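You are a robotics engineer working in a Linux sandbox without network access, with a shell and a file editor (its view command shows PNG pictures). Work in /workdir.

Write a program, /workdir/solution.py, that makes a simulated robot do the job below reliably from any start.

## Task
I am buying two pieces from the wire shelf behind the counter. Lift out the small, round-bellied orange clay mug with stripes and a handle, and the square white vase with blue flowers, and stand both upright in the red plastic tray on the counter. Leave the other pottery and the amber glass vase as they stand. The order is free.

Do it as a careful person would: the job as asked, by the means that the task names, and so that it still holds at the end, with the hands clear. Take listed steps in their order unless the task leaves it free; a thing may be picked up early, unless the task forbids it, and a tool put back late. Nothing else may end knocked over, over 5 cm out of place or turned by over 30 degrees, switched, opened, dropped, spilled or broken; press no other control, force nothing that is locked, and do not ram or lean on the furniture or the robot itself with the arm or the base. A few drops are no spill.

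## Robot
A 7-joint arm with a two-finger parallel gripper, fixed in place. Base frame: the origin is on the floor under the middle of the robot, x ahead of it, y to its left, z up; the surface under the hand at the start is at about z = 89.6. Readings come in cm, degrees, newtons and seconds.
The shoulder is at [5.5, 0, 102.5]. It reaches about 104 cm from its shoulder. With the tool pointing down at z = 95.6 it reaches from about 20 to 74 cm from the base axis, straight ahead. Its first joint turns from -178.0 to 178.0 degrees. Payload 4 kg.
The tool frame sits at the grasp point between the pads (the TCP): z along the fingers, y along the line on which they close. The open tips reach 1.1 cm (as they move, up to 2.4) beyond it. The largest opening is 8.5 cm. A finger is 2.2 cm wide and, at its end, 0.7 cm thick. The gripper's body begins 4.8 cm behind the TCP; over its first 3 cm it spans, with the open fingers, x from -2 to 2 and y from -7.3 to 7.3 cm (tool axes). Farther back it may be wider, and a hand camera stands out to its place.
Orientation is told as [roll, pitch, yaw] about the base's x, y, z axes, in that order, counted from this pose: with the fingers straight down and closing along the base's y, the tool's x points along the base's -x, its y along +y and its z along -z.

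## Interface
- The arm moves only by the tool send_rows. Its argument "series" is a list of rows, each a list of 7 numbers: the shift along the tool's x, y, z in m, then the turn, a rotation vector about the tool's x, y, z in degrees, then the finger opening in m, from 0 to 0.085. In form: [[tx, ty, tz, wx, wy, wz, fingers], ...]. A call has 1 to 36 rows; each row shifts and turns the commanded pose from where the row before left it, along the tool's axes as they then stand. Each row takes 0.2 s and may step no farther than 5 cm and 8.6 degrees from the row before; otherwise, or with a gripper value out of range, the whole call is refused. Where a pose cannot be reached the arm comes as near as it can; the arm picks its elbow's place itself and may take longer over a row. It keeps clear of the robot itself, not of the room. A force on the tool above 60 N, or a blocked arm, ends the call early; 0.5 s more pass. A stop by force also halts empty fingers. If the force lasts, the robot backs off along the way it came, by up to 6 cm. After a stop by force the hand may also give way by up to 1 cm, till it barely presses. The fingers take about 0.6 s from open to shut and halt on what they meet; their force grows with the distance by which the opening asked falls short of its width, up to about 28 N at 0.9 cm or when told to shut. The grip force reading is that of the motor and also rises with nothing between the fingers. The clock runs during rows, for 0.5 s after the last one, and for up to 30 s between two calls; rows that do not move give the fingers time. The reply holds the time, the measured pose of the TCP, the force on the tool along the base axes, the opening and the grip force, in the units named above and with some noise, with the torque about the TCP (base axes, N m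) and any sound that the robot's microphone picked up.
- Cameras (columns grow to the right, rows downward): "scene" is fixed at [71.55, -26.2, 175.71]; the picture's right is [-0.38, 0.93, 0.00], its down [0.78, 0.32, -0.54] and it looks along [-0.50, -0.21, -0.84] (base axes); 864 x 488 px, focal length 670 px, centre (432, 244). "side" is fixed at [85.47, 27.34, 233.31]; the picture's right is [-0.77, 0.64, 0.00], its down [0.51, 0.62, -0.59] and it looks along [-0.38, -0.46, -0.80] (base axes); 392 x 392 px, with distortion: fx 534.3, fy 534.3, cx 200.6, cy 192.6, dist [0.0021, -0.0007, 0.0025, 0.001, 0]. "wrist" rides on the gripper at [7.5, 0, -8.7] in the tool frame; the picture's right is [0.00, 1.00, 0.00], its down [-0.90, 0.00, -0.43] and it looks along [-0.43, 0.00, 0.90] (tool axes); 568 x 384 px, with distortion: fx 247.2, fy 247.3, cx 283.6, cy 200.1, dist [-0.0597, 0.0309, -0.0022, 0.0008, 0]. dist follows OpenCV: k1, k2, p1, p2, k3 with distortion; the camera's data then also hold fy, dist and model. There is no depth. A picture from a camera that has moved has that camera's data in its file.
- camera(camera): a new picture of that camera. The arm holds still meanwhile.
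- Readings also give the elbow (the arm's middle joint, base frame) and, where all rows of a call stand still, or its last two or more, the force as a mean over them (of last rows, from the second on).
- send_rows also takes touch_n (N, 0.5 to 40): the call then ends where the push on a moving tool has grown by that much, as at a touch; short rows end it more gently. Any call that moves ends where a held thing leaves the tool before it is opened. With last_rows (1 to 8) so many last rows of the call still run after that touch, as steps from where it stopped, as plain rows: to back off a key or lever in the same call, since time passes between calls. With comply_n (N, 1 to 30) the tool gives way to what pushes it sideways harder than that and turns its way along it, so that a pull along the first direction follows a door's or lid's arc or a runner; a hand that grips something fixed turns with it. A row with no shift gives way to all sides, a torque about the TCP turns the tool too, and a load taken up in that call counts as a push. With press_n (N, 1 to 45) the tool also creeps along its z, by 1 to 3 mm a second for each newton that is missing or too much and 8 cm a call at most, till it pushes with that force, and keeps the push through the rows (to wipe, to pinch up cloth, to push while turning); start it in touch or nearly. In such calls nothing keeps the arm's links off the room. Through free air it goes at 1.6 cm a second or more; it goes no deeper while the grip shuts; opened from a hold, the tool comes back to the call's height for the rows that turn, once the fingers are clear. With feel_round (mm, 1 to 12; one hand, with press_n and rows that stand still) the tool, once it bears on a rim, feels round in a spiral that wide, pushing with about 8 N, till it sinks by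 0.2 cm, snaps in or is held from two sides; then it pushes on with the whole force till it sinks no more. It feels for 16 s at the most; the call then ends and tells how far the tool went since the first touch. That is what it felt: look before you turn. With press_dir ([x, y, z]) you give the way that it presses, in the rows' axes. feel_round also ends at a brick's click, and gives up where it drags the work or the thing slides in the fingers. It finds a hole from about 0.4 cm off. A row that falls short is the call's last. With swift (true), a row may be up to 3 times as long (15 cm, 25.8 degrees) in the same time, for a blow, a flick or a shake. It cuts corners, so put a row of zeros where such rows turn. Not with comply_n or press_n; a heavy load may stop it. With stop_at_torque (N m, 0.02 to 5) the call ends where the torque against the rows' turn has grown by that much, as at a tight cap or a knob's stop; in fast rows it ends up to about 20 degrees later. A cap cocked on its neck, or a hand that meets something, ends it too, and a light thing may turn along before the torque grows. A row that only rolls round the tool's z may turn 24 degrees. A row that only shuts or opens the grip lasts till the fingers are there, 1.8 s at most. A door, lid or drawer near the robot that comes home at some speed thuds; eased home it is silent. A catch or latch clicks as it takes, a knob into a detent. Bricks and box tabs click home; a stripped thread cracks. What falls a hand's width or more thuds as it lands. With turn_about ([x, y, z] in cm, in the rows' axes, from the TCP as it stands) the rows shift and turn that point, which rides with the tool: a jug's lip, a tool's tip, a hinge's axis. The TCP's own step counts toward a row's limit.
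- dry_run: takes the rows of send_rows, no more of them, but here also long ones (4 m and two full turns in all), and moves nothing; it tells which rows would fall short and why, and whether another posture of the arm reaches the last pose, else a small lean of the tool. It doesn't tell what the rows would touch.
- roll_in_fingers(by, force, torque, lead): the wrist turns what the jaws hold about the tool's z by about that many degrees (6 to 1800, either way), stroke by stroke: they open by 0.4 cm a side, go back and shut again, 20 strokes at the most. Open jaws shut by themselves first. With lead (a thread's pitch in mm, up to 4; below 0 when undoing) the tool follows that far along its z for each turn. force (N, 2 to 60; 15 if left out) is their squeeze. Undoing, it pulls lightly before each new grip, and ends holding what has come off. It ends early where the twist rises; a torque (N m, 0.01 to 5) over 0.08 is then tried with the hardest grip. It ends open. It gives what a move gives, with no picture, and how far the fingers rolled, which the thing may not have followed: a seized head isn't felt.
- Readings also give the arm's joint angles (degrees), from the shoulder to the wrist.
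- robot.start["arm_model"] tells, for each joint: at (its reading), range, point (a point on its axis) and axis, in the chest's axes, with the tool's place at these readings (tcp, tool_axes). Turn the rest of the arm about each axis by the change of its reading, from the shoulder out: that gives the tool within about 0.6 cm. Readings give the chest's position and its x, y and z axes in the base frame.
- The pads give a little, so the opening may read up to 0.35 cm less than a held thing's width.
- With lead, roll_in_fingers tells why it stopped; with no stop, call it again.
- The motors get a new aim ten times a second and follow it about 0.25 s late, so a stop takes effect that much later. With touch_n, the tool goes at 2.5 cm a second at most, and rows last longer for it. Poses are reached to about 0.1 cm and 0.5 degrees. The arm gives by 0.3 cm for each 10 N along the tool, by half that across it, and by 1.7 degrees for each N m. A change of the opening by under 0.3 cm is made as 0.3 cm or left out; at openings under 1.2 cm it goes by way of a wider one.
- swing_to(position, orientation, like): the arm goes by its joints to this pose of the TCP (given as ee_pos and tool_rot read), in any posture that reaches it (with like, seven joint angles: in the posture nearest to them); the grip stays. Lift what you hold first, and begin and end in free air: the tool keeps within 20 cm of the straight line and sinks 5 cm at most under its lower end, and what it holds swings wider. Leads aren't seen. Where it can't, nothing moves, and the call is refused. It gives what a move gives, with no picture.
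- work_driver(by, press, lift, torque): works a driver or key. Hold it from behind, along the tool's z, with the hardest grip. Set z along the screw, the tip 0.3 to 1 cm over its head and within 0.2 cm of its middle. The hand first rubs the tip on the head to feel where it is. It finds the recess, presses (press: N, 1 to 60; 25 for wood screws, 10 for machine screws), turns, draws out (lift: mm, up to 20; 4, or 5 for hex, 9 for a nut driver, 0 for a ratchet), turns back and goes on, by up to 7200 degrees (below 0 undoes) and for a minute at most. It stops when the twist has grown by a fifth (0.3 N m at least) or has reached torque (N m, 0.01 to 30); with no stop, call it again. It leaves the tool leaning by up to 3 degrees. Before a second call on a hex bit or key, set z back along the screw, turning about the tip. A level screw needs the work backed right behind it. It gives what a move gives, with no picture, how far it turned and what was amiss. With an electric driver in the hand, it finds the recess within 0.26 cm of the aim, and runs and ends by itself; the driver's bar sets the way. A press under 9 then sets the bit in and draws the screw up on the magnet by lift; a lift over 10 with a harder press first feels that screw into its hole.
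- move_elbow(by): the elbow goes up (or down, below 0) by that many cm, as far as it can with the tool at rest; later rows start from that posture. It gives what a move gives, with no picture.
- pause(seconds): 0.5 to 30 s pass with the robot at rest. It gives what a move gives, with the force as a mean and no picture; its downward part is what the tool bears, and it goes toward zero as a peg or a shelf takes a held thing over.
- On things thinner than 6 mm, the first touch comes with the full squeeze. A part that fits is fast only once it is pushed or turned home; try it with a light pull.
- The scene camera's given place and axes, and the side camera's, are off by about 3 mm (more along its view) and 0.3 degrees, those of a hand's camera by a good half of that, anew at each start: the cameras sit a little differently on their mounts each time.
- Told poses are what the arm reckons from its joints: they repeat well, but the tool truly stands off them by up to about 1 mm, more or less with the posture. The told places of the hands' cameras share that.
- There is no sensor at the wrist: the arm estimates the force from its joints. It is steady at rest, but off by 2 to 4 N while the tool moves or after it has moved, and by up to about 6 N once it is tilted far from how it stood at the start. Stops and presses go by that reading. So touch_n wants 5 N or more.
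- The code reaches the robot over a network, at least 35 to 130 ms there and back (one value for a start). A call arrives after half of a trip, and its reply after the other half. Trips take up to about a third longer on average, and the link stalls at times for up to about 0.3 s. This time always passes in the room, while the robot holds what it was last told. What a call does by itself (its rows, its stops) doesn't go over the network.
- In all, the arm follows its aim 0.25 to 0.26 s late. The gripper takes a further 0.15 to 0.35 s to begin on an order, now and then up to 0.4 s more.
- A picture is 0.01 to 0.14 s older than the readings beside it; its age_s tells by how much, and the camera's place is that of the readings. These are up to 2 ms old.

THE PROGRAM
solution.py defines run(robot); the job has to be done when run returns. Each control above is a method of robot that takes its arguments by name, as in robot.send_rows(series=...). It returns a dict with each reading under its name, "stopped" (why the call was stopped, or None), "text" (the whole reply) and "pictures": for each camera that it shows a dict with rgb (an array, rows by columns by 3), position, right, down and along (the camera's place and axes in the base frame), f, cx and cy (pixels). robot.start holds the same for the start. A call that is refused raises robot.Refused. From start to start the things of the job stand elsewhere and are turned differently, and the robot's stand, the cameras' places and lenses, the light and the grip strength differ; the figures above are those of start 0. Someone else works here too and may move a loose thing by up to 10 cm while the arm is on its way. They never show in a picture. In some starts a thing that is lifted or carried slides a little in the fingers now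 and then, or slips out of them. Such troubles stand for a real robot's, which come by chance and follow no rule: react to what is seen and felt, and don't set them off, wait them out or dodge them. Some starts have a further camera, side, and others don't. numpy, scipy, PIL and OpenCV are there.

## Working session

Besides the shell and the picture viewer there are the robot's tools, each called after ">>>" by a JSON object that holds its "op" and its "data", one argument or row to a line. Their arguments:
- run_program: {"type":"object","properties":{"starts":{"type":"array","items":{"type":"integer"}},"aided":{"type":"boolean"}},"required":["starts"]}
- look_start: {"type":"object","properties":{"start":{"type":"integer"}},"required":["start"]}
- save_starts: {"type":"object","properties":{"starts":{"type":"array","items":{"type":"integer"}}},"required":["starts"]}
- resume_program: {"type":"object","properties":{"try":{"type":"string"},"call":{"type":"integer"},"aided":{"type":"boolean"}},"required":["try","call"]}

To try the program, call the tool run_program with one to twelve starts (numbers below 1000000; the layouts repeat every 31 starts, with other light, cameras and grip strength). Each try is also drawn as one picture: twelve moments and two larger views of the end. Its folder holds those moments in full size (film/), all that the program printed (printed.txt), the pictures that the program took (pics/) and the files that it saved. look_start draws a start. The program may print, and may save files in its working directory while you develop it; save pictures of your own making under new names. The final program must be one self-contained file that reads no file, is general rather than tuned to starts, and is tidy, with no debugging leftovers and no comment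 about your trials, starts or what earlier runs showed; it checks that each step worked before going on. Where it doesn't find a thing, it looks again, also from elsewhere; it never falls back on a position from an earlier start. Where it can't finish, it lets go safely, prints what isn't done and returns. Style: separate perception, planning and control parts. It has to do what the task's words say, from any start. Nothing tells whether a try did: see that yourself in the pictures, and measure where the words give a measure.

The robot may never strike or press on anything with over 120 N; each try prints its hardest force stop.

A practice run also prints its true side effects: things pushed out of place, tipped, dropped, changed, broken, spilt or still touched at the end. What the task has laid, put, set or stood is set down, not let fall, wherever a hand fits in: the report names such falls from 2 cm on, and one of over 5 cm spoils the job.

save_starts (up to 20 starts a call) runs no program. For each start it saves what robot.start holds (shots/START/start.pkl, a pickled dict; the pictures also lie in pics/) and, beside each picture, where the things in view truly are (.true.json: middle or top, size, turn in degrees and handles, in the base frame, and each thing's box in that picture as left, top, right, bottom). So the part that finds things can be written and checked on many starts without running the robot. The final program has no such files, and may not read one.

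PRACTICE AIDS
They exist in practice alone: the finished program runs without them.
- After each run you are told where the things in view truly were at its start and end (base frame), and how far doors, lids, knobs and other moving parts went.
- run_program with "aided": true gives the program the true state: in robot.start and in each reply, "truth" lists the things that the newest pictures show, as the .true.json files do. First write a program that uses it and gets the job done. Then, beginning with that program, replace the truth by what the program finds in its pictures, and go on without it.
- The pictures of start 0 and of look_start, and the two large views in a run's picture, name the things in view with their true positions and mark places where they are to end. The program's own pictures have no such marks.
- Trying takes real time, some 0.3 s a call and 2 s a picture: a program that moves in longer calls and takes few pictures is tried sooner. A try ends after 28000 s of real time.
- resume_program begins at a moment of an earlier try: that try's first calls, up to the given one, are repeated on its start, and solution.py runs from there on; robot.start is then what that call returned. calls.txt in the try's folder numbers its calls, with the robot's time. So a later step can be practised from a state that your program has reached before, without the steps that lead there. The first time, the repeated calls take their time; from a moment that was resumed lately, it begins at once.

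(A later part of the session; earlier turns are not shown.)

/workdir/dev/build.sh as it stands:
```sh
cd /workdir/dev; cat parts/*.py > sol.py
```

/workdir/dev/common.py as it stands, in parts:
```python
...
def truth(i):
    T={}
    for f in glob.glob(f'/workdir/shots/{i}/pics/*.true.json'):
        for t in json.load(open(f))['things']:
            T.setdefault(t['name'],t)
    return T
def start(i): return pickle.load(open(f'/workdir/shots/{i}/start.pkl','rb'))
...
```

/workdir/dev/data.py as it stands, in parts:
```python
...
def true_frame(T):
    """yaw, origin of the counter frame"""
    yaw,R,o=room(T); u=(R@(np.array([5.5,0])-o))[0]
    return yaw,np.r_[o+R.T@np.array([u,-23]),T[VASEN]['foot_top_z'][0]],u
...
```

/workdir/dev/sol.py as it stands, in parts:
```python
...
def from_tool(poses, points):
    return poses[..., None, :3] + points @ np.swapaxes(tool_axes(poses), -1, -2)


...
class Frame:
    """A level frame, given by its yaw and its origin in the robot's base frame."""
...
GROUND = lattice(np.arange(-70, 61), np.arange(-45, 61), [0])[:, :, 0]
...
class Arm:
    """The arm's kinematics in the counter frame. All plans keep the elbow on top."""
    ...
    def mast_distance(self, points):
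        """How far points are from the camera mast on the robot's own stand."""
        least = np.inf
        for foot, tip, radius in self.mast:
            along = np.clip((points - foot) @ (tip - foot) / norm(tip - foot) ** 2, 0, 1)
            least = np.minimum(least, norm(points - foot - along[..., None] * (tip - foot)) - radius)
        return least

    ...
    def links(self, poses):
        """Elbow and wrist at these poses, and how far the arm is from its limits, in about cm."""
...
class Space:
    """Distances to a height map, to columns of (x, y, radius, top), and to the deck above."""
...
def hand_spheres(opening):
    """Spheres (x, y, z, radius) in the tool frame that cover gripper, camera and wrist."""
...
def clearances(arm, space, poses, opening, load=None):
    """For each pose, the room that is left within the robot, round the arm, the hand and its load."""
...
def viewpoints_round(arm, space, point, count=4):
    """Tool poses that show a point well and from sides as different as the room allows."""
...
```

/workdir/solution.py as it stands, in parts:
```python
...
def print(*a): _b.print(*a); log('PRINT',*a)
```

```bash
cd /workdir/dev && cat parts/60_hand.py parts/70_job.py
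```

```text
# ======================================================================================
# Control: the robot's controls
# ======================================================================================

class Setback(Exception):
    """A step did not work."""


class Hand:
    """Moves the tool and takes pictures, all in the counter frame."""

    def __init__(self, robot, frame):
        self.robot, self.state, self.opening = robot, robot.start, 8.5
        self.palettes = {"wrist": Palette(), "scene": Palette()}
        self.use_frame(frame)

    def use_frame(self, frame):
        self.frame, self.arm = frame, Arm(self.robot.start, frame)

    @property
    def axes(self):
        turn = Rotation.from_euler("xyz", self.state["tool_rot"], degrees=True)
        return self.frame.axes.T @ turn.as_matrix() @ TOOL_DOWN

    @property
    def pose(self):
        place, axes = self.frame.inward(self.state["ee_pos"]), self.axes
        way = bearing(place - self.arm.hand * axes[:, 2] - self.arm.shoulder)
        heading = way + wrap(90 + bearing(axes[:, 1]) - way)
        return np.r_[place, heading, np.degrees(np.arctan2(axes[2, 0], -axes[2, 2]))]

    @property
    def width(self):
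        return self.state["gripper_width"]

    @property
    def holding(self):
        return self.state["grasp_force"] > 5 and self.width > 1

    def picture(self, camera="wrist"):
        return self.robot.camera(camera=camera)["pictures"][camera]

    def view(self, picture, camera="wrist"):
        return View(picture, self.frame, self.palettes[camera], self.width if camera == "wrist" else None)

    def look(self, camera="wrist"):
        return self.view(self.picture(camera), camera)

    def _call(self, control, **arguments):
        try:
            self.state = control(**arguments)
        except self.robot.Refused as refusal:
            raise Setback(f"the robot refused a move ({refusal})") from refusal
        return not self.state["stopped"]

    def _rows(self, path, steps):
        nodes = np.array([self.pose, *path])
        nodes[0, 3] = nodes[1, 3] + wrap(nodes[0, 3] - nodes[1, 3])
        legs, turns = np.diff(nodes, axis=0), np.clip(np.multiply(steps, 3), 1.5, 7)
        times = np.r_[0, np.cumsum(np.maximum(norm(legs[:, :3]) / steps, norm(legs[:, 3:]) / turns) + 1e-9)]
        ticks = np.linspace(0, times[-1], int(np.ceil(times[-1])) + 1)[1:]
        place, axes, rows = nodes[0, :3], self.axes, []
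        for pose in np.column_stack([np.interp(ticks, times, column) for column in nodes.T]):
            twist = Rotation.from_matrix(axes.T @ tool_axes(pose)).as_rotvec(degrees=True)
            rows.append(np.r_[(pose[:3] - place) @ axes / 100, twist, self.opening / 100].tolist())
            place, axes = pose[:3], tool_axes(pose)
        return rows

    def move(self, path, steps, **options):
        """Follows the path at so many cm a row, for all legs or for each; tells whether it got there."""
        rows = self._rows(path, steps)
        return (all(self._call(self.robot.send_rows, series=rows[first:first + 36], **options)
                    for first in range(0, len(rows), 36))
                and norm(self.pose[:3] - path[-1][:3]) < 1)

    def swing(self, pose):
        """Goes to a nearby pose by the joints, which also puts the elbow back on top."""
        turn = Rotation.from_matrix(self.frame.axes @ tool_axes(pose) @ TOOL_DOWN)
        try:
            return self._call(self.robot.swing_to, position=self.frame.outward(pose[:3]).tolist(),
                              orientation=turn.as_euler("xyz", degrees=True).tolist(),
                              like=self.arm.posture(pose).tolist())
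        except Setback:
            return self.move([pose], 1.5)

    def set_fingers(self, opening):
        self.opening = float(opening)
        self._call(self.robot.send_rows, series=[[0, 0, 0, 0, 0, 0, self.opening / 100]] * 2)

    def grip(self, width):
        """Shuts on a thing of about this width, then eases off so that it cannot be squeezed out."""
        self.set_fingers(width - 0.9)
        if not self.holding or abs(self.width - width) > 0.6:
            return False
        self.set_fingers(self.width - 0.25)
        return self.holding


# ======================================================================================
# Control: the job
# ======================================================================================

UNDER_SHOULDER = (5.5, 0, 89.6)
REST = np.array([0.0, -11, 30, 90, 20])
COUNTER_SWEEP = dict(xs=(19, 12, 1, -5, -18), y=-11, z=29, tilt=18)
FRONT_SWEEP = dict(xs=(-40, -35, -28, -23, -16, -11, -4, 1, 8, 13, 20), y=-6, z=27, tilt=50)
SHELF_SWEEP = dict(xs=(20, 16, 10, 6, 0, -4, -10, -14, -20, -24), y=11, z=28, tilt=52)
SEARCH_SWEEPS = [dict(xs=(-36, -22, -8, 6, 20), y=y, z=31, tilt=tilt) for y, tilt in ((-17, 15), (-2, 35), (14, 55))]
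UNSEEN_HEIGHT = 20.0
LEAST_ROOM = -1.0
MOST_TRIES = 8


class Job:
    def __init__(self, robot):
        self.hand = Hand(robot, Frame(0, UNDER_SHOULDER))
        self.tray, self.pieces = None, {MUG: None, VASE: None}
        self.heights, self.columns = np.where(GROUND[..., 1] > SHELF_SETBACK, HEADROOM, UNSEEN_HEIGHT), []
        self.failed_grips = {MUG: [], VASE: []}

    # ---- Getting about

    def space(self, without=None):
        """The free space between the fixtures and the pieces, but for one that is being handled."""
        columns = [column for kind, piece in self.pieces.items() if piece and kind is not without
                   for column in piece.columns]
        return Space(self.heights, self.columns + columns)

    def travel(self, goal, space):
        """Takes the empty hand to a pose: in short swings through free air, slowly near things."""
        hand = self.hand
        path, gap = free_route(hand.arm, space, hand.pose, goal, hand.opening)
        gaps = clearances(hand.arm, space, path, hand.opening)[:, 1:].min(-1)
        if gaps.min() < min(LEAST_ROOM, gaps[0] - 0.5):
            raise Setback("there is no free way for the hand")
        for leg in np.array_split(np.arange(len(path)), len(path) // 15 + 1):
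            roomy = gaps[leg].min() > 3
            if not (hand.swing(path[leg[-1]]) if roomy else hand.move(path[leg], gaps[leg].clip(1, 4) / 2)):
                raise Setback("the arm was held up")

    def sweep(self, stations):
        """Wrist pictures from those of the tool poses that can be reached, begun at the nearer end."""
        hand, space, pictures, stations = self.hand, self.space(), [], list(stations)
        efforts = [norm((station - hand.pose) * EFFORT) for station in stations]
        for station in stations if efforts[:1] <= efforts[-1:] else stations[::-1]:
            try:
                self.travel(station, space)
                pictures.append(hand.picture())
            except Setback as setback:
                print(f"Leaving out a viewpoint: {setback}.")
        if not pictures:
            raise Setback("no viewpoint can be reached")
        return pictures

    def scan(self, plan):
        return self.sweep(viewpoints_along(self.hand.arm, self.space(), **plan))

    def views(self, pictures):
        return [self.hand.view(picture) for picture in pictures]

    # ---- Finding things

    def find_bearings(self):
        """Finds the counter, looking again from higher up if need be, and moves out over it."""
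        hand = self.hand
        pictures = hand.robot.start["pictures"]
        for height in (26, 32, None):
            frame, strength = find_counter([hand.view(pictures[c], c) for c in hand.palettes], hand.frame)
            if strength > 0.04:
                break
            if height is None:
                raise Setback("the counter's edge is not to be seen")
            hand.move([raised(hand.pose, height - hand.pose[2])], 1.5)
            pictures = {camera: hand.picture(camera) for camera in hand.palettes}
        hand.use_frame(frame)
        hand.palettes["scene"] = find_palette([hand.view(pictures["scene"], "scene")])
        x, y, z, *turn = hand.pose
        if not hand.move([np.r_[x, y, max(z, 24), turn], np.r_[x, min(y, -14), 28, turn]], 2.5):
            raise Setback("the arm was held up")

    def survey(self):
        """Looks over counter and shelf, maps what stands there and finds the tray and the pieces."""
        hand = self.hand
        self.find_bearings()
        counter, front = self.scan(COUNTER_SWEEP), self.scan(FRONT_SWEEP)
        hand.palettes["wrist"] = find_palette(self.views(counter))
        hand.use_frame(refine_counter(self.views(counter + front), hand.frame))
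        counter, front = self.views(counter), self.views(front)
        self.tray = find_tray(counter) or find_tray(self.views(self.scan({**COUNTER_SWEEP, "z": 38})))
        if not self.tray:
            raise Setback("the red tray is not to be seen")

        votes = stereo_votes(front)
        self.heights = height_map(votes)
        self.columns = [(*post, POST_RADIUS + 0.3, 99) for post in find_posts(counter + front, self.heights)]
        glass = find_standing(GLASS, counter + front, GROUND[..., 1] < 15, self.tray)
        if glass and glass.match > GOOD_MATCH / 3:
            self.columns += glass.columns
        shelf = self.views(self.scan(SHELF_SWEEP))
        self.heights = erased(height_map(votes + stereo_votes(shelf)), self.tray.distance(GROUND),
                              self.tray.height + 3)
        for kind in self.pieces:
            if not self.locate(kind, counter + front + shelf):
                self.locate(kind, self.look_everywhere())

    def look_at(self, point):
        return self.views(self.sweep(viewpoints_round(self.hand.arm, self.space(), point)))

    def look_everywhere(self):
        return self.views([picture for plan in SEARCH_SWEEPS for picture in self.scan(plan)])

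    def locate(self, kind, views, near=None):
        """Finds a piece in the views, anywhere or near a point; tells whether it is there."""
        region = norm(GROUND - self.hand.arm.shoulder) < 105 if near is None else norm((GROUND - near)[..., :2]) < 20
        piece = find_standing(kind, views, region, self.tray)
        if not piece or piece.match < GOOD_MATCH:
            return False
        if not self.pieces[kind]:
            self.heights = erased(self.heights, piece.distance(GROUND), piece.points[:, 2].max())
        self.pieces[kind] = piece
        return True

    def review(self, kind):
        """Looks afresh where a piece is: first where it should be, then everywhere."""
        expected = self.pieces[kind].middle
        views = self.look_at(expected)
        self.tray = follow_tray(self.tray, views)
        if not (self.locate(kind, views, expected) or self.locate(kind, self.look_everywhere())):
            self.columns += self.pieces[kind].columns
            self.pieces[kind] = None

    def delivered(self, kind):
        piece = self.pieces[kind]
        return bool(piece) and piece.lean < 5 and self.tray.distance(piece.middle) < -4.5

    # ---- Moving a piece

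    def reach(self, kind, pose):
        """Puts the open fingers round a piece, checking on the way that it is still there."""
        hand = self.hand
        self.travel(backed(pose, STANDOFF), self.space())
        for distance, tolerance in ((STANDOFF / 2, 1.5), (0, 0.7), (None, 1.0)):
            piece = self.pieces[kind]
            seen = fit(piece, [hand.look()], (0.8, 0.35, 0.12), [1, 1, 0, 0, 0, 0, 0])
            shift = seen.middle - piece.middle
            if seen.match < 0.5 * piece.match or norm(shift) > tolerance:
                raise Setback("it is no longer where it was")
            if distance is None:
                break
            self.pieces[kind], pose = seen, pose + np.r_[shift, 0, 0]
            path = [backed(pose, distance + STANDOFF / 2), backed(pose, distance)]
            if not hand.move(path, 0.5, touch_n=8):
                self.failed_grips[kind].append(pose)
                raise Setback("the fingers touched something")

    def feel_load(self, load, snapshot):
        """The load as it now lies in the fingers, and whether it still sits well."""
        hand, piece = self.hand, self.pieces[load.kind]
        middle = from_tool(hand.pose, load.middle[None])[0]
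        self.pieces[load.kind] = replace(piece, stance=np.r_[middle[:2], piece.stance[2:]])
        if not hand.holding:
            raise Setback("it slipped out of the fingers")
        slide, match = snapshot.slide(hand.look(), hand.pose)
        if match < 0.25:
            slide = np.r_[-1.5 * tool_axes(hand.pose)[2, ::2], 0]
        now = load.after(slide)
        return now, now.hang(hand.pose) - load.hang(hand.pose) < 1.0

    def carry(self, load, snapshot):
        """Takes the load over its place in the tray, or only to firm ground if it works loose."""
        hand, space, now = self.hand, self.space(without=load.kind), load
        for _ in range(3):
            path, gap = carry_route(hand.arm, space, self.tray, load, hand.pose)
            if gap < LEAST_ROOM - 0.5:
                return
            gaps = clearances(hand.arm, space, path, hand.width, load.spheres)[:, 1:].min(-1)
            legs = np.array_split(np.arange(1, len(path)), len(path) // 12 + 1)
            for leg, steps in [([0], 0.6)] + [(leg, gaps[leg].clip(1, 3) * 0.6) for leg in legs]:
                arrived = hand.move(raised(path[leg], now.hang(path[leg]) - load.hang(path[leg])), steps)
                now, sits_well = self.feel_load(load, snapshot)
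                if not arrived or not sits_well and footing(self.tray, now, hand.pose) > 0.5:
                    return
            planned, self.tray = self.tray, follow_tray(self.tray, [hand.look(), hand.look("scene")])
            if self.tray is planned:
                return

    def lower(self, load, snapshot):
        """Brings the load down till what is under it takes its weight."""
        hand = self.hand
        for force in (5, 8, 11):
            now, _ = self.feel_load(load, snapshot)
            floor = self.tray.floor(self.pieces[load.kind].middle)
            rest = raised(hand.pose, floor + now.hang(hand.pose) - hand.pose[2])
            hand.move([raised(rest, min(1, hand.pose[2] - rest[2])), raised(rest, -1.2)], (0.5, 0.12), touch_n=force)
            if hand.pose[2] < rest[2] + 0.6:
                return
            hand.move([raised(hand.pose, 0.2)], 0.2)

    def transfer(self, kind, hold, pose):
        """One go at moving a piece; whatever happens, it ends with the fingers open and drawn back."""
        hand = self.hand
        hand.set_fingers(hold.opening)
        try:
            self.reach(kind, pose)
            piece = self.pieces[kind]
            if not hand.grip(hold.width * piece.scale):
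                self.failed_grips[kind].append(pose)
                raise Setback("the fingers did not get hold of it")
            load, snapshot = Load.of(piece, hold, hand.pose), Snapshot(piece, hand.look(), hand.pose)
            self.tray = follow_tray(self.tray, [hand.look("scene")])
            try:
                self.carry(load, snapshot)
            finally:
                if hand.holding:
                    self.lower(load, snapshot)
        finally:
            hand.set_fingers(hold.opening)
            if norm(hand.pose[:3] - self.pieces[kind].placed([hold.height * UP])[0]) < STANDOFF - 1:
                hand.move([backed(hand.pose, STANDOFF)], 0.8)

    def needs_moving(self, kind):
        """A piece that stands in the tray must also leave room there for the other one."""
        piece, other = self.pieces[kind], MUG if kind is VASE else VASE
        if not piece or not self.delivered(kind):
            return bool(piece)
        return not self.delivered(other) and norm((piece.middle - self.tray.middle)[:2]) < 4.5

    def work(self):
        tries, order = {MUG: 0, VASE: 0}, [MUG, VASE]
        while waiting := [kind for kind in order if self.needs_moving(kind) and tries[kind] < MOST_TRIES]:
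            kind = waiting[0]
            tries[kind] += 1
            hold, pose, gap = choose_grip(self.hand.arm, self.space(without=kind), self.tray,
                                          self.pieces[kind], self.failed_grips[kind])
            try:
                if gap < LEAST_ROOM:
                    tries[kind] += 2
                    order.sort(key=lambda other: other is kind)
                    raise Setback("there is no room to take it")
                self.transfer(kind, hold, pose)
            except Setback as setback:
                print(f"The {kind.name}: {setback}. Looking again.")
            self.review(kind)


def run(robot):
    job = Job(robot)
    try:
        job.survey()
        job.work()
        job.travel(REST, job.space())
    except Setback as setback:
        print(f"Stopping: {setback}.")
    for kind in job.pieces:
        if job.delivered(kind):
            print(f"The {kind.name} stands in the tray.")
        else:
            print(f"Not done: the {kind.name} is not seen standing in the tray.")
```

```bash
cd /workdir/dev && cat harness.py mk.sh ev.py data.py ed.py look.py common.py
```

```text
# ---- dev harness
import pickle as _pk, traceback as _tb, sys as _sys
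class _Rec:
    def __init__(s, r): s._r=r; s.start=r.start; s.Refused=r.Refused; s.shots=[]; s.last=r.start; s.n=0; s.tag=None
    def __getattr__(s, name):
        def call(**kw):
            fr=_sys._getframe(1); st=[]; hand=None
            while fr and fr.f_code.co_name not in('run',):
                st.append(fr.f_code.co_name); o=fr.f_locals.get('self'); hand=o if isinstance(o,Hand) else hand; fr=fr.f_back
            tag='/'.join(st[::-1][-4:]); s.n+=1
            try: rep=getattr(s._r,name)(**kw)
            except s.Refused as e: log(s.n,tag,'REFUSED',e); raise
            if name=='camera':
                c=kw['camera']; s.shots.append((c,rep['pictures'][c],{k:v for k,v in s.last.items() if k not in('pictures','truth')},rep.get('truth'),s.tag or tag)); log(s.n,'pic',len(s.shots)-1,c)
            elif name=='dry_run': log(s.n,tag,rep['text'][:200])
            else:
                s.last=rep; old=hand.state; hand.state=rep; p=hand.pose; hand.state=old
                tr=' '.join('%s%s y%d t%d'%(t['name'][-4:],hand.frame.inward(t['centre']).round(1).tolist(),wrap(t['yaw']-hand.frame.yaw),t['tilt']) for t in rep.get('truth') or [] if t['name'] in('striped clay mug','square flowered vase'))
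                log(s.n,tag,'t',rep['time'],p.round(1).tolist(),'F',rep['ft_force'],'w',rep['gripper_width'],rep['grasp_force'],'q',np.round(rep['joint angles']).astype(int).tolist(),(rep['stopped'] or '')[:70],tr,*[x[:80] for x in rep['text'].split('\n') if any(k in x for k in('sound','hear','out of reach'))])
            return rep
        return call
def log(*a):
    with open('log.txt','a') as f: f.write(' '.join(map(str,a)).replace(', ',',')+'\n')
_run=run
def run(robot):
    r=_Rec(robot)
    try: _run(r)
    except Exception: log(_tb.format_exc()); raise
    finally: _pk.dump(r.shots,open('shots.pkl','wb'))
def _fmt(x):
    if isinstance(x,Piece): return '%s %s m%.2f'%(x.kind.name[-4:],x.stance.round(2).tolist(),x.match)
    if isinstance(x,Tray): return 'tray %s'%x.form.round(1).tolist()
    if isinstance(x,tuple): return ' '.join(map(_fmt,x))
    if isinstance(x,np.ndarray): return str(x.round(2).tolist()) if x.size<10 else 'path%d->%s'%(len(x),x[-1].round(1).tolist())
    if isinstance(x,(float,np.floating)): return '%.2f'%x
    if isinstance(x,list): return ' '.join(map(_fmt,x[:1]))
    return type(x).__name__
def _trace(name,only=None):
    f=globals()[name]
    def g(*a,**k):
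        import time; t=time.process_time(); r=f(*a,**k)
        if only is None or _sys._getframe(1).f_code.co_name in only: log('  >',name,_fmt(r),'(%.1fs)'%(time.process_time()-t))
        return r
    globals()[name]=g
for _n in ('find_standing','find_fallen','find_tray','follow_tray','choose_grip','carry_route','find_posts'):
    if _n in globals(): _trace(_n)
_trace('fit',('reach',)); _trace('route',('free_route',))
_sl=Snapshot.slide
def _slide(s,*a):
    r=_sl(s,*a); log('  > slide',_fmt(r)); return r
Snapshot.slide=_slide
import builtins as _b
def print(*a): _b.print(*a); log('PRINT',*a)
cd /workdir/dev; sh build.sh; cat sol.py $1 harness.py > ../solution.py; python -c "import sys; sys.path.insert(0,'/workdir'); import solution" && echo built
"""summary of runs: routes, moves that were stopped, matches"""
import sys,glob,re
for f in sorted(glob.glob(f'/workdir/runs/{sys.argv[1]}*/log.txt')):
    L=open(f).read().split('\n'); out=[]
    for i,l in enumerate(L):
        l=re.sub(r' \([\d.]+s\)','',l)
        if '> find_standing' in l or '> find_fallen' in l: out.append(l.split()[2][0]+l.split()[-1][2:] if 'None' not in l else 'None')
        elif '> fit' in l: out.append(l.split()[-1][2:])
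        elif '> choose_grip' in l: out.append('\n   grip'+l.split('Hold')[1])
        elif '> route' in l and float(l.split()[-1])<.5: out.append('ROUTE'+l.split()[-1])
        elif '> slide' in l:
            v=eval(l.split()[2]); m=float(l.split()[3])
            if m<.45 or max(abs(v[0]),abs(v[1]))>.5: out.append('slide'+l.split('slide')[1])
        elif 'REFUSED' in l: out.append('REFUSED'+l.split()[0])
        elif 'stopped' in l and 'lower' not in l and 'held thing' not in l or 'out of reach' in l: out.append('STOP'+l.split()[0])
        elif l.startswith('PRINT') and 'stands in' not in l: out.append('<'+l[6:60]+'>')
        elif 'Error' in l: out.append(l)
    print(f.split('/')[-2],' '.join(out))
import sys,pickle,glob; sys.path.insert(0,'/workdir/dev')
from common import *
MUGN, VASEN = 'striped clay mug', 'square flowered vase'
BIAS=np.array([0,0,0.])
def runs(pat='00[4-6]'): return [d for d in sorted(glob.glob(f'/workdir/runs/{pat}_*')) if glob.glob(d+'/shots.pkl')]
def load(d):
    S=pickle.load(open(d+'/shots.pkl','rb')); T={}
    for s in S:
        for t in s[3] or []: T.setdefault(t['name'],t)
    return S,T
def true_frame(T):
    """yaw, origin of the counter frame"""
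    yaw,R,o=room(T); u=(R@(np.array([5.5,0])-o))[0]
    return yaw,np.r_[o+R.T@np.array([u,-23]),T[VASEN]['foot_top_z'][0]],u
def setup(d, tags=None, cal=True):
    """views in the estimated counter frame, truth in that frame"""
    import sol
    S,T=load(d); yaw,o,u=true_frame(T); f=sol.Frame(yaw+.7,o+[.4,.4,.8])
    W=[s for s in S if s[0]=='wrist']
    first=W[:5]
    mk=lambda L,f,w=sol.Palette():[sol.View(s[1],f,w,s[2]['gripper_width']) for s in L]
    white=sol.find_palette(mk(first,f)); f=sol.refine_counter(mk([s for s in W if s[4] in('down','front')] if '/01' in d else W[1:9],f,white),f)
    if tags: W=[s for s in W if s[4].split()[0] in tags]
    V=mk(W,f,white)
    for v,s in zip(V,W): v.tag=s[4]; v.truth={t['name']:t for t in s[3]}; v.state=s[2]
    return V,T,f,sol.Frame(yaw,o),u
def sub(path,*pairs):
    path='/workdir/dev/parts/'+path; s=open(path).read()
    for old,new in pairs:
        if isinstance(old,tuple):
            a=s.index(old[0]); b=s.index(old[1],a+1) if old[1] else len(s); s=s[:a]+new+s[b:]
        else:
            assert s.count(old)==1,(s.count(old),old); s=s.replace(old,new)
    open(path,'w').write(s)
import sys,pickle; sys.path.insert(0,'/workdir/dev')
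from common import *
S=pickle.load(open(f'/workdir/runs/{sys.argv[1]}/shots.pkl','rb'))
idx=eval(sys.argv[2]); print([(i,S[i][0],S[i][-1] if isinstance(S[i][-1],str) else '') for i in idx])
grid([S[i][1]['rgb'] for i in idx],int(sys.argv[3]),'/workdir/dev/v/a.png',float(sys.argv[4]) if len(sys.argv)>4 else 1)
import pickle, json, glob, numpy as np, cv2
def truth(i):
    T={}
    for f in glob.glob(f'/workdir/shots/{i}/pics/*.true.json'):
        for t in json.load(open(f))['things']:
            T.setdefault(t['name'],t)
    return T
def start(i): return pickle.load(open(f'/workdir/shots/{i}/start.pkl','rb'))
REF={'sugar bowl':(0,0),'sugar bowl lid':(0,0),'amber glass vase':(-30.4,-27.9),'stacked side plate':(42.7,-9.2),'stacked dinner plate':(20.15,-5.7)}
def room(T):
    for k,p in REF.items():
        if k in T:
            a=np.radians(T[k]['yaw']); R=np.array([[np.cos(a),np.sin(a)],[-np.sin(a),np.cos(a)]])
            return T[k]['yaw'],R,np.array(T[k]['centre'][:2])-R.T@np.array(p)
def grid(ims, n, path, scale=1, rgb=True):
    out=[]
    for i,im in enumerate(ims):
        if im.ndim==2: im=np.dstack([im]*3)
        im=np.ascontiguousarray(im[...,::-1] if rgb else im).astype(np.uint8)
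        if scale!=1: im=cv2.resize(im,None,fx=scale,fy=scale,interpolation=cv2.INTER_CUBIC if scale>1 else cv2.INTER_AREA)
        if out and im.shape!=out[0].shape: im=cv2.resize(im,out[0].shape[1::-1])
        cv2.putText(im,str(i),(5,20),0,.6,(0,255,0),2); out.append(im)
    while len(out)%n: out.append(np.zeros_like(out[0]))
    cv2.imwrite(path,np.vstack([np.hstack(out[k:k+n]) for k in range(0,len(out),n)]))
def proj(p, X):
    X=np.asarray(X,float); d=X-p['position']; z=d@p['along']; zz=np.maximum(z,1e-3); x=d@p['right']/zz; y=d@p['down']/zz
    k1,k2,p1,p2,k3=p.get('dist',np.zeros(5)); r=np.minimum(x*x+y*y,9); g=1+k1*r+k2*r*r+k3*r**3
    return np.stack([p['f']*(x*g+2*p1*x*y+p2*(r+2*x*x))+p['cx'], p.get('fy',p['f'])*(y*g+p1*(r+2*y*y)+2*p2*x*y)+p['cy']],-1)
def samp(p,X,img=None):
    uv=proj(p,X).astype(np.float32); return cv2.remap(p['rgb'] if img is None else img,uv[...,0],uv[...,1],cv2.INTER_CUBIC)
```

```bash
cd /workdir && ls runs/ runs/013_start14 && cat runs/013_start14/printed.txt | tail -20 && sh dev/mk.sh && grep -n "carry\|lower\|slide" runs/013_start14/log.txt | tail -22 | cut -c1-330
```

```text
runs/:
002_start19
003_start1
004_start0
004_start1
004_start2
004_start4
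004_start5
004_start6
005_start10
005_start11
005_start12
005_start13
005_start14
005_start15
005_start16
005_start19
005_start3
005_start7
005_start8
005_start9
006_start12
006_start14
006_start15
006_start16
006_start32
006_start35
006_start43
006_start45
006_start46
006_start47
007_start12
007_start14
007_start15
007_start16
007_start35
007_start47
009_start0
009_start13
009_start14
009_start15
009_start19
009_start2
009_start3
009_start35
009_start7
009_start8
010_start0
010_start13
010_start14
010_start15
010_start19
010_start2
010_start3
010_start36
010_start7
010_start8
011_start13
011_start14
011_start15
011_start2
011_start3
011_start36
011_start7
011_start8
012_start0
012_start1
013_start1
013_start14
013_start19
013_start2

runs/013_start14:
calls.txt
film
film.png
log.txt
pics
printed.txt
shots.pkl
solution.py
Leaving out a viewpoint: the arm was held up.
The flowered vase: it slipped out of the fingers. Looking again.
Traceback (most recent call last):
  File "solution.py", line 1410, in run
    try: _run(r)
         ~~~~^^^
  File "solution.py", line 1374, in run
    job.work()
    ~~~~~~~~^^
  File "solution.py", line 1367, in work
    self.review(kind)
    ~~~~~~~~~~~^^^^^^
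  File "solution.py", line 1252, in review
    if not (self.locate(kind, views, expected) or self.locate(kind, self.look_around())):
                                                                    ^^^^^^^^^^^^^^^^
AttributeError: 'Job' object has no attribute 'look_around'
built
176:  > slide [0.14,0.03,-0.92] 0.63
177:128 lower/move/<genexpr>/_call t 219.3 [-3.4,-18.7,8.2,175.4,60.0] F [-1.2,0.3,1.8] w 7.62 23.5 q [8,22,2,127,-43,82,157] stopped in row 17: the force on the tool changed by as much as was ask  mug[-3.1,-18.9,4.3] y-12 t0 vase[-9.8,31.7,8.5] y15 t0
199:  > carry_route path43->[1.1,-5.2,22.2,160.7,45.0] 1.31 (1.0s)
219:  > carry_route path43->[1.1,-5.2,22.2,160.7,44.6] 1.17 (1.1s)
220:160 carry/move/<genexpr>/_call t 274.4 [-9.1,31.3,19.8,140.0,44.4] F [-0.2,-0.1,-1.8] w 3.48 16.9 q [44,46,0,42,-38,68,63]   mug[-3.1,-18.9,4.3] y-12 t0 vase[-10.2,31.4,9.0] y21 t4
222:  > slide [-1.06,1.38,-0.24] 0.75
224:  > slide [-1.05,1.37,-0.21] 0.75
225:163 lower/move/<genexpr>/_call t 276.8 [-9.1,31.2,19.4,140.0,45.0] F [-1.3,0.1,0.5] w 3.48 16.0 q [44,46,-1,44,-39,67,64] stopped in row 9: the force on the tool changed by as much as was aske  mug[-3.1,-18.9,4.3] y-12 t0 vase[-10.1,31.5,8.7] y21 t3
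242:  > carry_route path43->[1.1,-5.2,22.3,160.7,45.0] 0.43 (1.0s)
243:  > carry_route path44->[1.1,-5.2,22.3,160.7,45.0] 0.43 (1.0s)
244:  > carry_route path45->[0.8,-5.6,22.3,115.7,45.0] 0.43 (1.0s)
245:  > carry_route path42->[0.3,-5.6,22.3,70.7,45.0] 0.43 (1.1s)
246:  > carry_route path44->[0.8,-5.6,22.3,115.7,45.0] 0.43 (1.0s)
264:  > carry_route path43->[1.1,-5.2,22.4,160.7,44.6] 0.30 (1.0s)
265:189 carry/move/<genexpr>/_call t 318.5 [-9.7,30.6,19.9,144.9,44.5] F [0.0,-1.3,-1.1] w 3.63 23.4 q [43,48,-2,38,-39,73,66]   mug[-3.1,-18.9,4.3] y-12 t0 vase[-10.3,31.0,10.8] y21 t0
267:  > slide [0.0,-0.03,0.25] 0.92
268:191 carry/move/<genexpr>/_call t 320.7 [-9.3,21.8,20.0,142.7,44.7] F [-0.6,-1.1,-1.3] w 3.63 23.4 q [40,32,-5,68,-41,61,74]   mug[-3.1,-18.9,4.3] y-12 t0 vase[-10.0,22.3,10.8] y19 t0
270:  > slide [-0.06,0.08,0.18] 0.85
271:193 carry/move/<genexpr>/_call t 322.7 [-7.7,11.8,20.8,145.6,44.8] F [-0.9,-0.5,-1.5] w 3.59 20.8 q [34,20,-6,86,-45,62,84]   mug[-3.1,-18.9,4.3] y-12 t0 vase[-8.4,12.3,11.7] y25 t1
273:  > slide [-0.13,0.07,0.86] 0.79
274:195 carry/move/<genexpr>/_call t 325.0 [-3.2,3.4,22.5,153.4,44.8] F [0.2,-0.7,2.2] w 3.4 0.8 q [24,14,-6,91,-45,75,97] stopped in row 6: the held thing left the tool; the commanded pose is   mug[-3.1,-18.9,4.3] y-12 t0 vase[-10.4,16.1,4.2] y22 t86
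276:PRINT The flowered vase: it slipped out of the fingers. Looking again.
```

```bash
cd /workdir && for d in runs/012_start0 runs/013_start1 runs/013_start19; do echo $d; grep -B7 -m1 "slipped out" $d/log.txt | cut -c1-360; done
```

```text
runs/012_start0
  > carry_route path48->[-12.2,-6.3,12.4,180.8,60.0] 0.77 (1.0s)
72 carry/move/<genexpr>/_call t 115.0 [-48.2,8.4,10.0,195.1,60.0] F [-0.7,0.1,0.1] w 7.6 17.4 q [-76,60,-6,46,-57,77,101]   mug[-49.0,8.4,6.5] y174 t0 vase[-28.7,31.6,8.2] y16 t0
73 pic 31 wrist
  > slide [-0.01,-0.01,-0.4] 0.92
74 carry/move/<genexpr>/_call t 116.7 [-41.5,9.9,10.6,191.6,60.2] F [-1.5,-1.8,4.0] w 7.32 0.1 q [-82,56,-4,53,-59,78,105] stopped in row 6: the held thing left the tool; the commanded pose is   mug[-46.8,10.3,4.2] y172 t0 vase[-28.7,31.6,8.2] y16 t0
75 work/transfer/set_fingers/_call t 118.0 [-41.5,10.0,10.6,191.6,60.1] F [-1.4,-1.6,4.3] w 8.52 0.0 q [-82,56,-4,53,-59,78,105]   mug[-46.8,10.3,4.2] y172 t0 vase[-28.7,31.6,8.2] y16 t0
76 transfer/move/<genexpr>/_call t 120.2 [-36.4,11.0,13.6,191.6,60.1] F [-0.6,-0.4,4.2] w 8.52 0.1 q [-86,55,-4,50,-57,84,104]   mug[-46.8,10.3,4.2] y172 t0 vase[-28.7,31.6,8.2] y16 t0
PRINT The striped mug: it slipped out of the fingers. Looking again.
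runs/013_start1
  > slide [-0.01,0.03,-0.17] 0.85
74 carry/move/<genexpr>/_call t 126.1 [-13.9,6.5,10.1,195.1,14.9] F [-0.3,-0.9,-1.1] w 7.52 18.8 q [57,34,-1,70,-14,79,100]   mug[-14.5,6.5,6.5] y172 t0 vase[-11.2,31.8,8.2] y15 t0
75 pic 32 wrist
  > slide [-0.01,-0.0,0.08] 0.62
76 carry/move/<genexpr>/_call t 127.4 [-12.2,1.1,10.0,197.4,14.8] F [-1.2,-0.8,-0.5] w 7.33 0.1 q [55,26,-3,82,-14,74,104] stopped in row 4: the held thing left the tool; the commanded pose is   mug[-13.5,4.4,4.1] y-179 t0 vase[-11.2,31.8,8.2] y15 t0
77 work/transfer/set_fingers/_call t 128.8 [-12.2,1.2,10.0,197.4,14.8] F [-1.4,-0.6,-0.2] w 8.51 0.0 q [55,27,-3,82,-14,74,104]   mug[-13.5,4.4,4.1] y-179 t0 vase[-11.2,31.8,8.2] y15 t0
78 transfer/move/<genexpr>/_call t 130.9 [-10.8,1.6,15.8,197.3,14.8] F [1.0,-1.9,-1.4] w 8.51 0.1 q [53,25,-3,73,-13,84,103]   mug[-13.5,4.4,4.1] y-179 t0 vase[-11.2,31.8,8.2] y15 t0
PRINT The striped mug: it slipped out of the fingers. Looking again.
runs/013_start19
  > carry_route path45->[11.7,-16.8,12.7,30.0,-5.0] 2.70 (0.9s)
70 carry/move/<genexpr>/_call t 127.7 [-18.3,9.3,9.9,30.1,-5.0] F [0.5,-0.8,-3.5] w 7.57 21.7 q [20,46,-1,46,-4,89,-75]   mug[-17.4,9.4,6.4] y0 t0 vase[17.3,35.1,8.7] y29 t0
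71 pic 30 wrist
  > slide [-0.01,0.07,-0.2] 0.84
72 carry/move/<genexpr>/_call t 129.4 [-9.6,8.5,10.0,29.1,-5.2] F [0.6,1.3,-0.2] w 7.28 0.2 q [12,41,-1,55,-4,86,-68] stopped in row 6: the held thing left the tool; the commanded pose is   mug[-12.5,8.3,4.6] y11 t15 vase[17.3,35.1,8.7] y29 t0
73 work/transfer/set_fingers/_call t 130.4 [-9.6,8.5,10.0,29.1,-5.1] F [0.9,0.8,-0.8] w 8.53 0.0 q [12,41,-1,55,-4,86,-68]   mug[-13.2,9.1,4.2] y10 t0 vase[17.3,35.1,8.7] y29 t0
74 transfer/move/<genexpr>/_call t 132.6 [-9.1,8.7,16.0,29.1,-5.1] F [0.4,0.1,-1.7] w 8.53 0.1 q [12,42,0,44,-5,97,-68]   mug[-13.3,9.1,4.2] y10 t0 vase[17.3,35.1,8.7] y29 t0
PRINT The striped mug: it slipped out of the fingers. Looking again.
```

```bash
cd /workdir && grep -h -A1 "REFUSED" runs/01[23]*/log.txt | cut -c1-300 | sed 's/mug\[.*//' | head -30; echo; grep -h "out of reach\|fell short\|falls short" runs/01[23]*/log.txt | cut -c1-220 | head
```

```text
4 sweep/travel/swing/_call REFUSED it found no way there; nothing moved
5 swing/move/<genexpr>/_call t 11.2 [-14.5,2.8,19.0,168.2,98.4] F [-1.4,-2.3,-0.6] w 8.51 0.1 q [26,46,-7,107,-84,96,152]   
--
89 sweep/travel/swing/_call REFUSED it found no way there; nothing moved
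90 swing/move/<genexpr>/_call t 150.0 [-16.2,-20.3,27.4,103.1,44.3] F [-2.1,1.2,0.1] w 8.51 0.0 q [117,-26,-3,117,38,67,-65]   
--
92 reach/travel/swing/_call REFUSED it found no way there; nothing moved
93 swing/move/<genexpr>/_call t 154.5 [-14.7,-12.9,23.1,119.1,34.7] F [-2.9,0.4,-1.2] w 8.51 0.0 q [132,-26,33,116,29,55,-28]   
--
130 sweep/travel/swing/_call REFUSED it found no way there; nothing moved
131 swing/move/<genexpr>/_call t 207.0 [-13.2,-30.3,19.1,96.9,18.1] F [-1.3,2.8,1.0] w 8.51 0.1 q [134,-25,8,118,20,81,-72]   
--
180 sweep/travel/swing/_call REFUSED it found no way there; nothing moved
181 swing/move/<genexpr>/_call t 281.8 [-6.3,-23.1,25.8,72.0,31.6] F [-1.1,-1.3,-0.2] w 6.02 0.1 q [107,-24,-3,111,30,86,-77]   
--
142 sweep/travel/swing/_call REFUSED it found no way there; nothing moved
143 swing/move/<genexpr>/_call t 247.9 [-10.9,-25.0,20.1,85.0,24.2] F [0.7,-0.6,0.5] w 8.51 0.1 q [136,-25,12,117,29,83,-82]   
144 sweep/travel/swing/_call REFUSED it found no way there; nothing moved
145 swing/move/<genexpr>/_call t 248.7 [-10.9,-24.9,20.1,85.0,24.1] F [0.6,-0.5,0.5] w 8.51 0.1 q [136,-25,12,117,29,83,-82]   
--
142 sweep/travel/swing/_call REFUSED it found no way there; nothing moved
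143 swing/move/<genexpr>/_call t 226.9 [20.9,-33.7,28.1,75.1,54.0] F [2.6,-0.9,1.2] w 6.04 0.1 q [-36,-20,36,116,-41,94,104]   

90 swing/move/<genexpr>/_call t 150.0 [-16.2,-20.3,27.4,103.1,44.3] F [-2.1,1.2,0.1] w 8.51 0.0 q [117,-26,-3,117,38,67,-65]   mug[-13.5,4.4,4.1] y-179 t0 vase[-11.2,31.8,8.2] y15 t0 out of reach,approached as far as the
131 swing/move/<genexpr>/_call t 207.0 [-13.2,-30.3,19.1,96.9,18.1] F [-1.3,2.8,1.0] w 8.51 0.1 q [134,-25,8,118,20,81,-72]   mug[-5.5,-24.9,4.5] y-127 t0 vase[-11.2,31.8,8.2] y15 t0 out of reach,approached as far as the
181 swing/move/<genexpr>/_call t 281.8 [-6.3,-23.1,25.8,72.0,31.6] F [-1.1,-1.3,-0.2] w 6.02 0.1 q [107,-24,-3,111,30,86,-77]   mug[-5.5,-24.9,4.5] y-127 t0 vase[7.8,-19.1,8.7] y15 t0 out of reach,approached as far as th
143 swing/move/<genexpr>/_call t 247.9 [-10.9,-25.0,20.1,85.0,24.2] F [0.7,-0.6,0.5] w 8.51 0.1 q [136,-25,12,117,29,83,-82]   mug[-3.1,-18.9,4.3] y-12 t0 vase[-9.8,31.7,8.5] y15 t0 out of reach,approached as far as the 
145 swing/move/<genexpr>/_call t 248.7 [-10.9,-24.9,20.1,85.0,24.1] F [0.6,-0.5,0.5] w 8.51 0.1 q [136,-25,12,117,29,83,-82]   mug[-3.1,-18.9,4.3] y-12 t0 vase[-9.8,31.7,8.5] y15 t0 out of reach,approached as far as the 
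```

```bash
cd /workdir && grep -n -B2 "no longer" runs/013_start14/log.txt | cut -c1-200; python dev/ev.py 013
```

```text
78-  > fit  mug [-30.29,9.67,4.27,0.56,0.0,0.0,1.02] m0.27 (0.1s)
79-65 work/transfer/set_fingers/_call t 116.6 [-27.9,10.8,12.9,29.9,-29.9] F [1.0,-0.4,1.1] w 8.51 0.1 q [63,52,-5,34,-26,101,-79]   mug[-30.2,9.2,4.0] y1 t0 vase[-9.8,31.7,8.5] y15 t0
80:PRINT The striped mug: it is no longer where it was. Looking again.
--
111-  > fit  mug [-30.38,9.29,4.31,2.9,0.0,0.0,1.03] m0.19 (0.0s)
112-86 work/transfer/set_fingers/_call t 162.0 [-27.7,11.0,12.8,29.8,-35.2] F [0.7,-1.2,0.4] w 8.51 0.0 q [60,54,-7,34,-29,101,-78]   mug[-30.2,9.2,4.0] y1 t0 vase[-9.8,31.7,8.5] y15 t0
113:PRINT The striped mug: it is no longer where it was. Looking again.
013_start1 v.35 m.65 v.66 
   grip [-22.09,8.51,7.68,190.0,15.0] 2.70 .53 .51 .44 <The striped mug: it slipped out of the fingers. Lookin> REFUSED89 STOP90 <Leaving out a viewpoint: the arm was held up.> m.60 
   grip [-12.84,4.25,7.7,155.0,15.0] 2.70 REFUSED92 .44 .46 .43 slide [-0.16,0.58,-0.44] 0.67 REFUSED130 STOP131 <Leaving out a viewpoint: the arm was held up.> m.61 
   grip [-10.82,31.3,16.78,150.0,50.0] 0.68 .49 .66 .59 slide [-0.58,0.45,0.63] 0.79 slide [-0.59,0.5,0.7] 0.78 REFUSED180 STOP181 <Leaving out a viewpoint: the arm was held up.> v.43
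013_start14 v.34 m.54 v.67 
   grip [-30.57,9.28,7.71,30.0,-30.0] 0.54 .27 <The striped mug: it is no longer where it was. Looking> m.60 
   grip [-30.64,9.21,7.79,30.0,-35.0] 0.39 .19 <The striped mug: it is no longer where it was. Looking> m.57 
   grip [-30.62,9.18,7.74,190.0,60.0] 0.38 .48 .45 .37 REFUSED142 STOP143 REFUSED144 STOP145 <Leaving out a viewpoint: the arm was held up.> m.64 
   grip [-8.94,31.17,17.53,140.0,45.0] 1.31 .70 .67 .60 slide [-1.06,1.38,-0.24] 0.75 slide [-1.05,1.37,-0.21] 0.75 v.67 
   grip [-9.6,30.53,17.58,145.0,45.0] 0.43 .57 .62 .57 <The flowered vase: it slipped out of the fingers. Look> v.19 AttributeError: 'Job' object has no attribute 'look_around'
013_start19 v.39 m.66 v.55 
   grip [-17.9,9.27,7.57,30.0,-5.0] 2.70 .60 .59 .51 <The striped mug: it slipped out of the fingers. Lookin> m.58 
   grip [-13.8,8.87,7.65,170.0,15.0] 2.70 .09 <The striped mug: it is no longer where it was. Looking> m.57 
   grip [-7.9,8.32,7.64,40.0,10.0] 2.70 .57 .53 .47 slide [0.01,0.41,0.31] 0.44 slide [-0.05,0.51,-1.15] 0.54 m.64 
   grip [17.32,34.35,17.45,80.0,45.0] 2.70 .78 .72 .56 v.48
013_start2 v.37 m.60 v.57 
   grip [-11.79,7.76,7.57,105.0,10.0] 2.70 .52 .54 .54 m.62 
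   grip [0.7,33.4,16.68,90.0,45.0] 1.05 .61 .74 .68 REFUSED142 v.48
```

```bash
cd /workdir && grep -l "168.2,98.4" runs/01[23]*/log.txt; head -14 $(grep -l "168.2,98.4" runs/01[23]*/log.txt) | cut -c1-170 | sed 's/mug\[.*//'; head -9 runs/013_start1/log.txt | cut -c1-170 | sed 's/mug\[.*//'; grep -n "pic" runs/013_start14/log.txt | sed -n '22,30p'
```

```text
runs/012_start1/log.txt
1 find_bearings/move/<genexpr>/_call t 2.4 [-25.8,-18.2,28.0,218.8,0.0] F [-0.1,0.3,-1.2] w 8.51 0.0 q [82,10,-17,72,3,98,82]   
  > route path107->[19.0,-11.0,29.0,82.4,18.0] -3.06 (0.7s)
2 travel/move/<genexpr>/_call t 6.5 [-22.2,-11.5,25.2,202.6,31.4] F [-1.2,-3.8,-1.9] w 8.51 0.0 q [56,13,-8,81,-29,92,101]   
3 sweep/travel/swing/_call t 8.8 [-18.3,-4.4,22.0,185.5,64.9] F [-0.1,-1.9,-2.0] w 8.51 0.0 q [37,25,-3,96,-59,90,124]   
4 sweep/travel/swing/_call REFUSED it found no way there; nothing moved
5 swing/move/<genexpr>/_call t 11.2 [-14.5,2.8,19.0,168.2,98.4] F [-1.4,-2.3,-0.6] w 8.51 0.1 q [26,46,-7,107,-84,96,152]   
6 sweep/travel/swing/_call t 12.7 [-9.9,1.6,17.4,170.8,77.3] F [-2.1,-2.4,-1.1] w 8.51 0.0 q [26,36,-1,100,-70,91,138]   
7 sweep/travel/swing/_call t 14.9 [-5.1,-1.8,16.2,178.9,40.4] F [-2.0,0.4,-1.5] w 8.51 0.1 q [34,23,3,89,-39,85,118]   
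8 sweep/travel/swing/_call t 16.8 [2.1,-5.0,18.9,158.6,24.1] F [-3.6,-1.7,-3.0] w 8.51 0.1 q [30,10,0,93,-25,78,95]   
9 sweep/travel/swing/_call t 19.2 [10.6,-8.0,24.0,120.4,21.1] F [-1.0,0.1,-1.4] w 8.51 0.1 q [27,1,5,93,-19,76,63]   
10 sweep/travel/swing/_call t 21.7 [19.1,-11.0,29.0,82.5,18.1] F [-1.5,-0.8,-2.1] w 8.51 0.0 q [24,-1,7,85,-8,80,28]   
11 pic 0 wrist
12 sweep/travel/swing/_call t 22.9 [11.9,-11.1,29.0,85.2,18.1] F [-1.6,-0.2,-1.8] w 8.51 0.1 q [28,-6,1,89,-6,80,19]   
13 pic 1 wrist
1 find_bearings/move/<genexpr>/_call t 2.3 [-25.8,-18.2,28.0,218.7,0.0] F [-1.0,0.7,-1.9] w 8.51 0.0 q [82,10,-16,72,3,98,82]   
2 sweep/travel/swing/_call t 4.7 [-21.9,-14.6,28.6,173.0,8.9] F [-1.9,-0.4,-0.7] w 8.51 0.0 q [74,6,-9,77,-6,92,52]   
3 sweep/travel/swing/_call t 7.4 [-17.9,-11.0,29.1,126.9,18.1] F [-2.0,-0.3,-1.3] w 8.51 0.0 q [70,-2,-6,86,-4,79,12]   
4 pic 0 wrist
5 sweep/travel/swing/_call t 8.7 [-11.8,-11.0,29.1,110.8,18.0] F [-0.1,-0.2,-1.6] w 8.51 0.0 q [66,-6,-4,89,-1,79,2]   
6 sweep/travel/swing/_call t 10.0 [-4.9,-11.0,29.0,91.9,17.9] F [-1.0,-0.5,-0.9] w 8.51 0.0 q [60,-8,-1,91,2,79,-9]   
7 pic 1 wrist
8 sweep/travel/swing/_call t 11.4 [1.0,-11.1,28.9,89.7,17.9] F [-1.4,0.3,0.4] w 8.51 0.1 q [51,-9,1,92,0,79,1]   
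9 pic 2 wrist
53:49 pic 21 wrist
55:51 pic 22 wrist
57:53 pic 23 wrist
59:55 pic 24 wrist
61:57 pic 25 wrist
77:64 pic 26 wrist
87:71 pic 27 wrist
90:74 pic 28 wrist
92:76 pic 29 wrist
```

```bash
cd /workdir/dev && diff <(sed -n '/^def clearances/,/^def risk/p' ../runs/013_start1/solution.py) <(sed -n '/^def clearances/,/^def risk/p' sol.py); cat > t_mast.py <<'E'
from data import *
import sol
from sol import *
for i,pt,fails in ((1,(-13.5,4.4,4),[(-16.2,-20.3,27.4,103.1,44.3),(-13.2,-30.3,19.1,96.9,18.1),(-6.3,-23.1,25.8,72.0,31.6)]),(14,(-3.1,-18.9,4.3),[(-10.9,-25.0,20.1,85.0,24.2)]),(2,(0,0,0),[(20.9,-33.7,28.1,75.1,54.0)])):
    yaw,o,u=true_frame(truth(i)); f=Frame(yaw,o); arm=Arm(start(i),f)
    sp=Space(np.zeros(GROUND.shape[:2]),[])
    print(i,'shoulder',arm.shoulder.round(1),'mast',arm.mast[0][0].round(1),yaw)
    for p in fails+list(viewpoints_round(arm,sp,np.array(pt,float))):
        p=np.array(p); e,w,s=arm.links(p); print(p.round(0),'wrist',w.round(0),'el',e.round(0),'slack',s.round(1),'mast',arm.mast_distance(np.linspace(e,w,5)).round(0),arm.mast_distance(from_tool(p,hand_spheres(8.5)[:,:3])).min().round(0),clearances(arm,sp,p,8.5).round(1))
E
python t_mast.py
```

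```text
1 shoulder [  0.4 -45.4  12.3] mast [-18.9 -39.1 -15.2] -40.0
[-16. -20.  27. 103.  44.] wrist [-11. -41.  50.] el [ 18. -52.  50.] slack 1.2 mast [30. 23. 16. 10.  5.] 4.0 [ 1.2 41.9 26.4]
[-13. -30.  19.  97.  18.] wrist [-12. -40.  49.] el [ 17. -53.  50.] slack 1.8 mast [29. 22. 15. 10.  4.] 3.0 [ 1.8 41.  18.8]
[ -6. -23.  26.  72.  32.] wrist [-11. -39.  52.] el [ 16. -54.  50.] slack 1.8 mast [29. 21. 14.  8.  5.] 5.0 [ 1.8 40.1 25.5]
[-32.   0.  15.  36.  54.] wrist [-52. -14.  33.] el [-26. -30.  41.] slack 4.3 mast [ 9. 16. 24. 31. 39.] 32.0 [ 2.9 23.2 14.9]
[-10.  -8.  22. 106.  30.] wrist [ -6. -23.  49.] el [  2. -53.  54.] slack 6.7 mast [16. 12. 12. 13. 15.] 15.0 [ 4.  27.4 17.9]
[ -2. -16.  19. 141.  54.] wrist [ 17. -32.  38.] el [ -4. -49.  54.] slack 3.0 mast [ 9. 14. 21. 28. 34.] 20.0 [ 2.8 35.8 19.2]
[  5.  -0.  15. 166.  54.] wrist [29. -7. 33.] el [ 13. -29.  49.] slack 7.6 mast [28. 35. 42. 49. 55.] 38.0 [ 7.6 17.6 14.9]
14 shoulder [  0.4 -44.6  12. ] mast [-18.9 -38.3 -15.5] -40.0
[-11. -25.  20.  85.  24.] wrist [-12. -38.  48.] el [ 15. -53.  50.] slack 2.1 mast [28. 21. 15. 10.  4.] 4.0 [ 2.1 39.3 19.8]
[-15. -34.  15.  73.  54.] wrist [-23. -57.  34.] el [ -2. -46.  54.] slack 2.8 mast [ 9. 10. 12. 13. 17.] -1.0 [ 2.8 44.1 15.2]
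[ 15. -25.  15. 138.  54.] wrist [ 33. -42.  34.] el [  9. -44.  53.] slack 3.3 mast [19. 27. 34. 42. 50.] 29.0 [ 3.3 42.1 15.2]
[  4. -24.  24. 143.  18.] wrist [ 11. -30.  54.] el [ -8. -55.  52.] slack 4.2 mast [12. 11. 13. 18. 24.] 20.0 [ 3.7 33.3 24.1]
[ 16. -15.  15. 168.  54.] wrist [ 40. -21.  34.] el [ 17. -35.  49.] slack 2.6 mast [29. 36. 44. 51. 59.] 36.0 [ 2.6 26.9 15.2]
2 shoulder [  0.4 -43.4  11.6] mast [-19.  -37.4 -15.9] -41.0
[ 21. -34.  28.  75.  54.] wrist [ 14. -58.  46.] el [ -7. -36.  52.] slack 1.9 mast [ 7. 11. 17. 24. 31.] 30.0 [ 1.8 34.1 27.9]
[-19.   1.  11.  20.  54.] wrist [-43.  -8.  29.] el [-21. -26.  43.] slack 5.8 mast [ 9. 15. 21. 28. 35.] 29.0 [ 2.8 21.4 10.9]
[-14. -23.  20.  80.  54.] wrist [-18. -48.  38.] el [  8. -41.  53.] slack 2.9 mast [19. 15. 13.  9.  8.] -0.0 [ 2.5 39.7 19.5]
[ 0. -9. 20. 90. 18.] wrist [  0. -18.  50.] el [  0. -50.  53.] slack 7.5 mast [13. 12. 13. 17. 20.] 20.0 [ 4.2 23.1 16.8]
[ 13. -13.  11. 135.  54.] wrist [ 31. -31.  29.] el [ 11. -39.  52.] slack 5.4 mast [22. 29. 36. 43. 48.] 33.0 [ 5.4 35.5 10.9]
```

```bash
cd /workdir/dev && python look.py 013_start14 "[26,31,36,37]" 2
```

```text
[(26, 'wrist', 'transfer/reach/look/picture'), (31, 'wrist', 'transfer/reach/look/picture'), (36, 'wrist', 'transfer/reach/look/picture'), (37, 'wrist', 'transfer/reach/look/picture')]
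```

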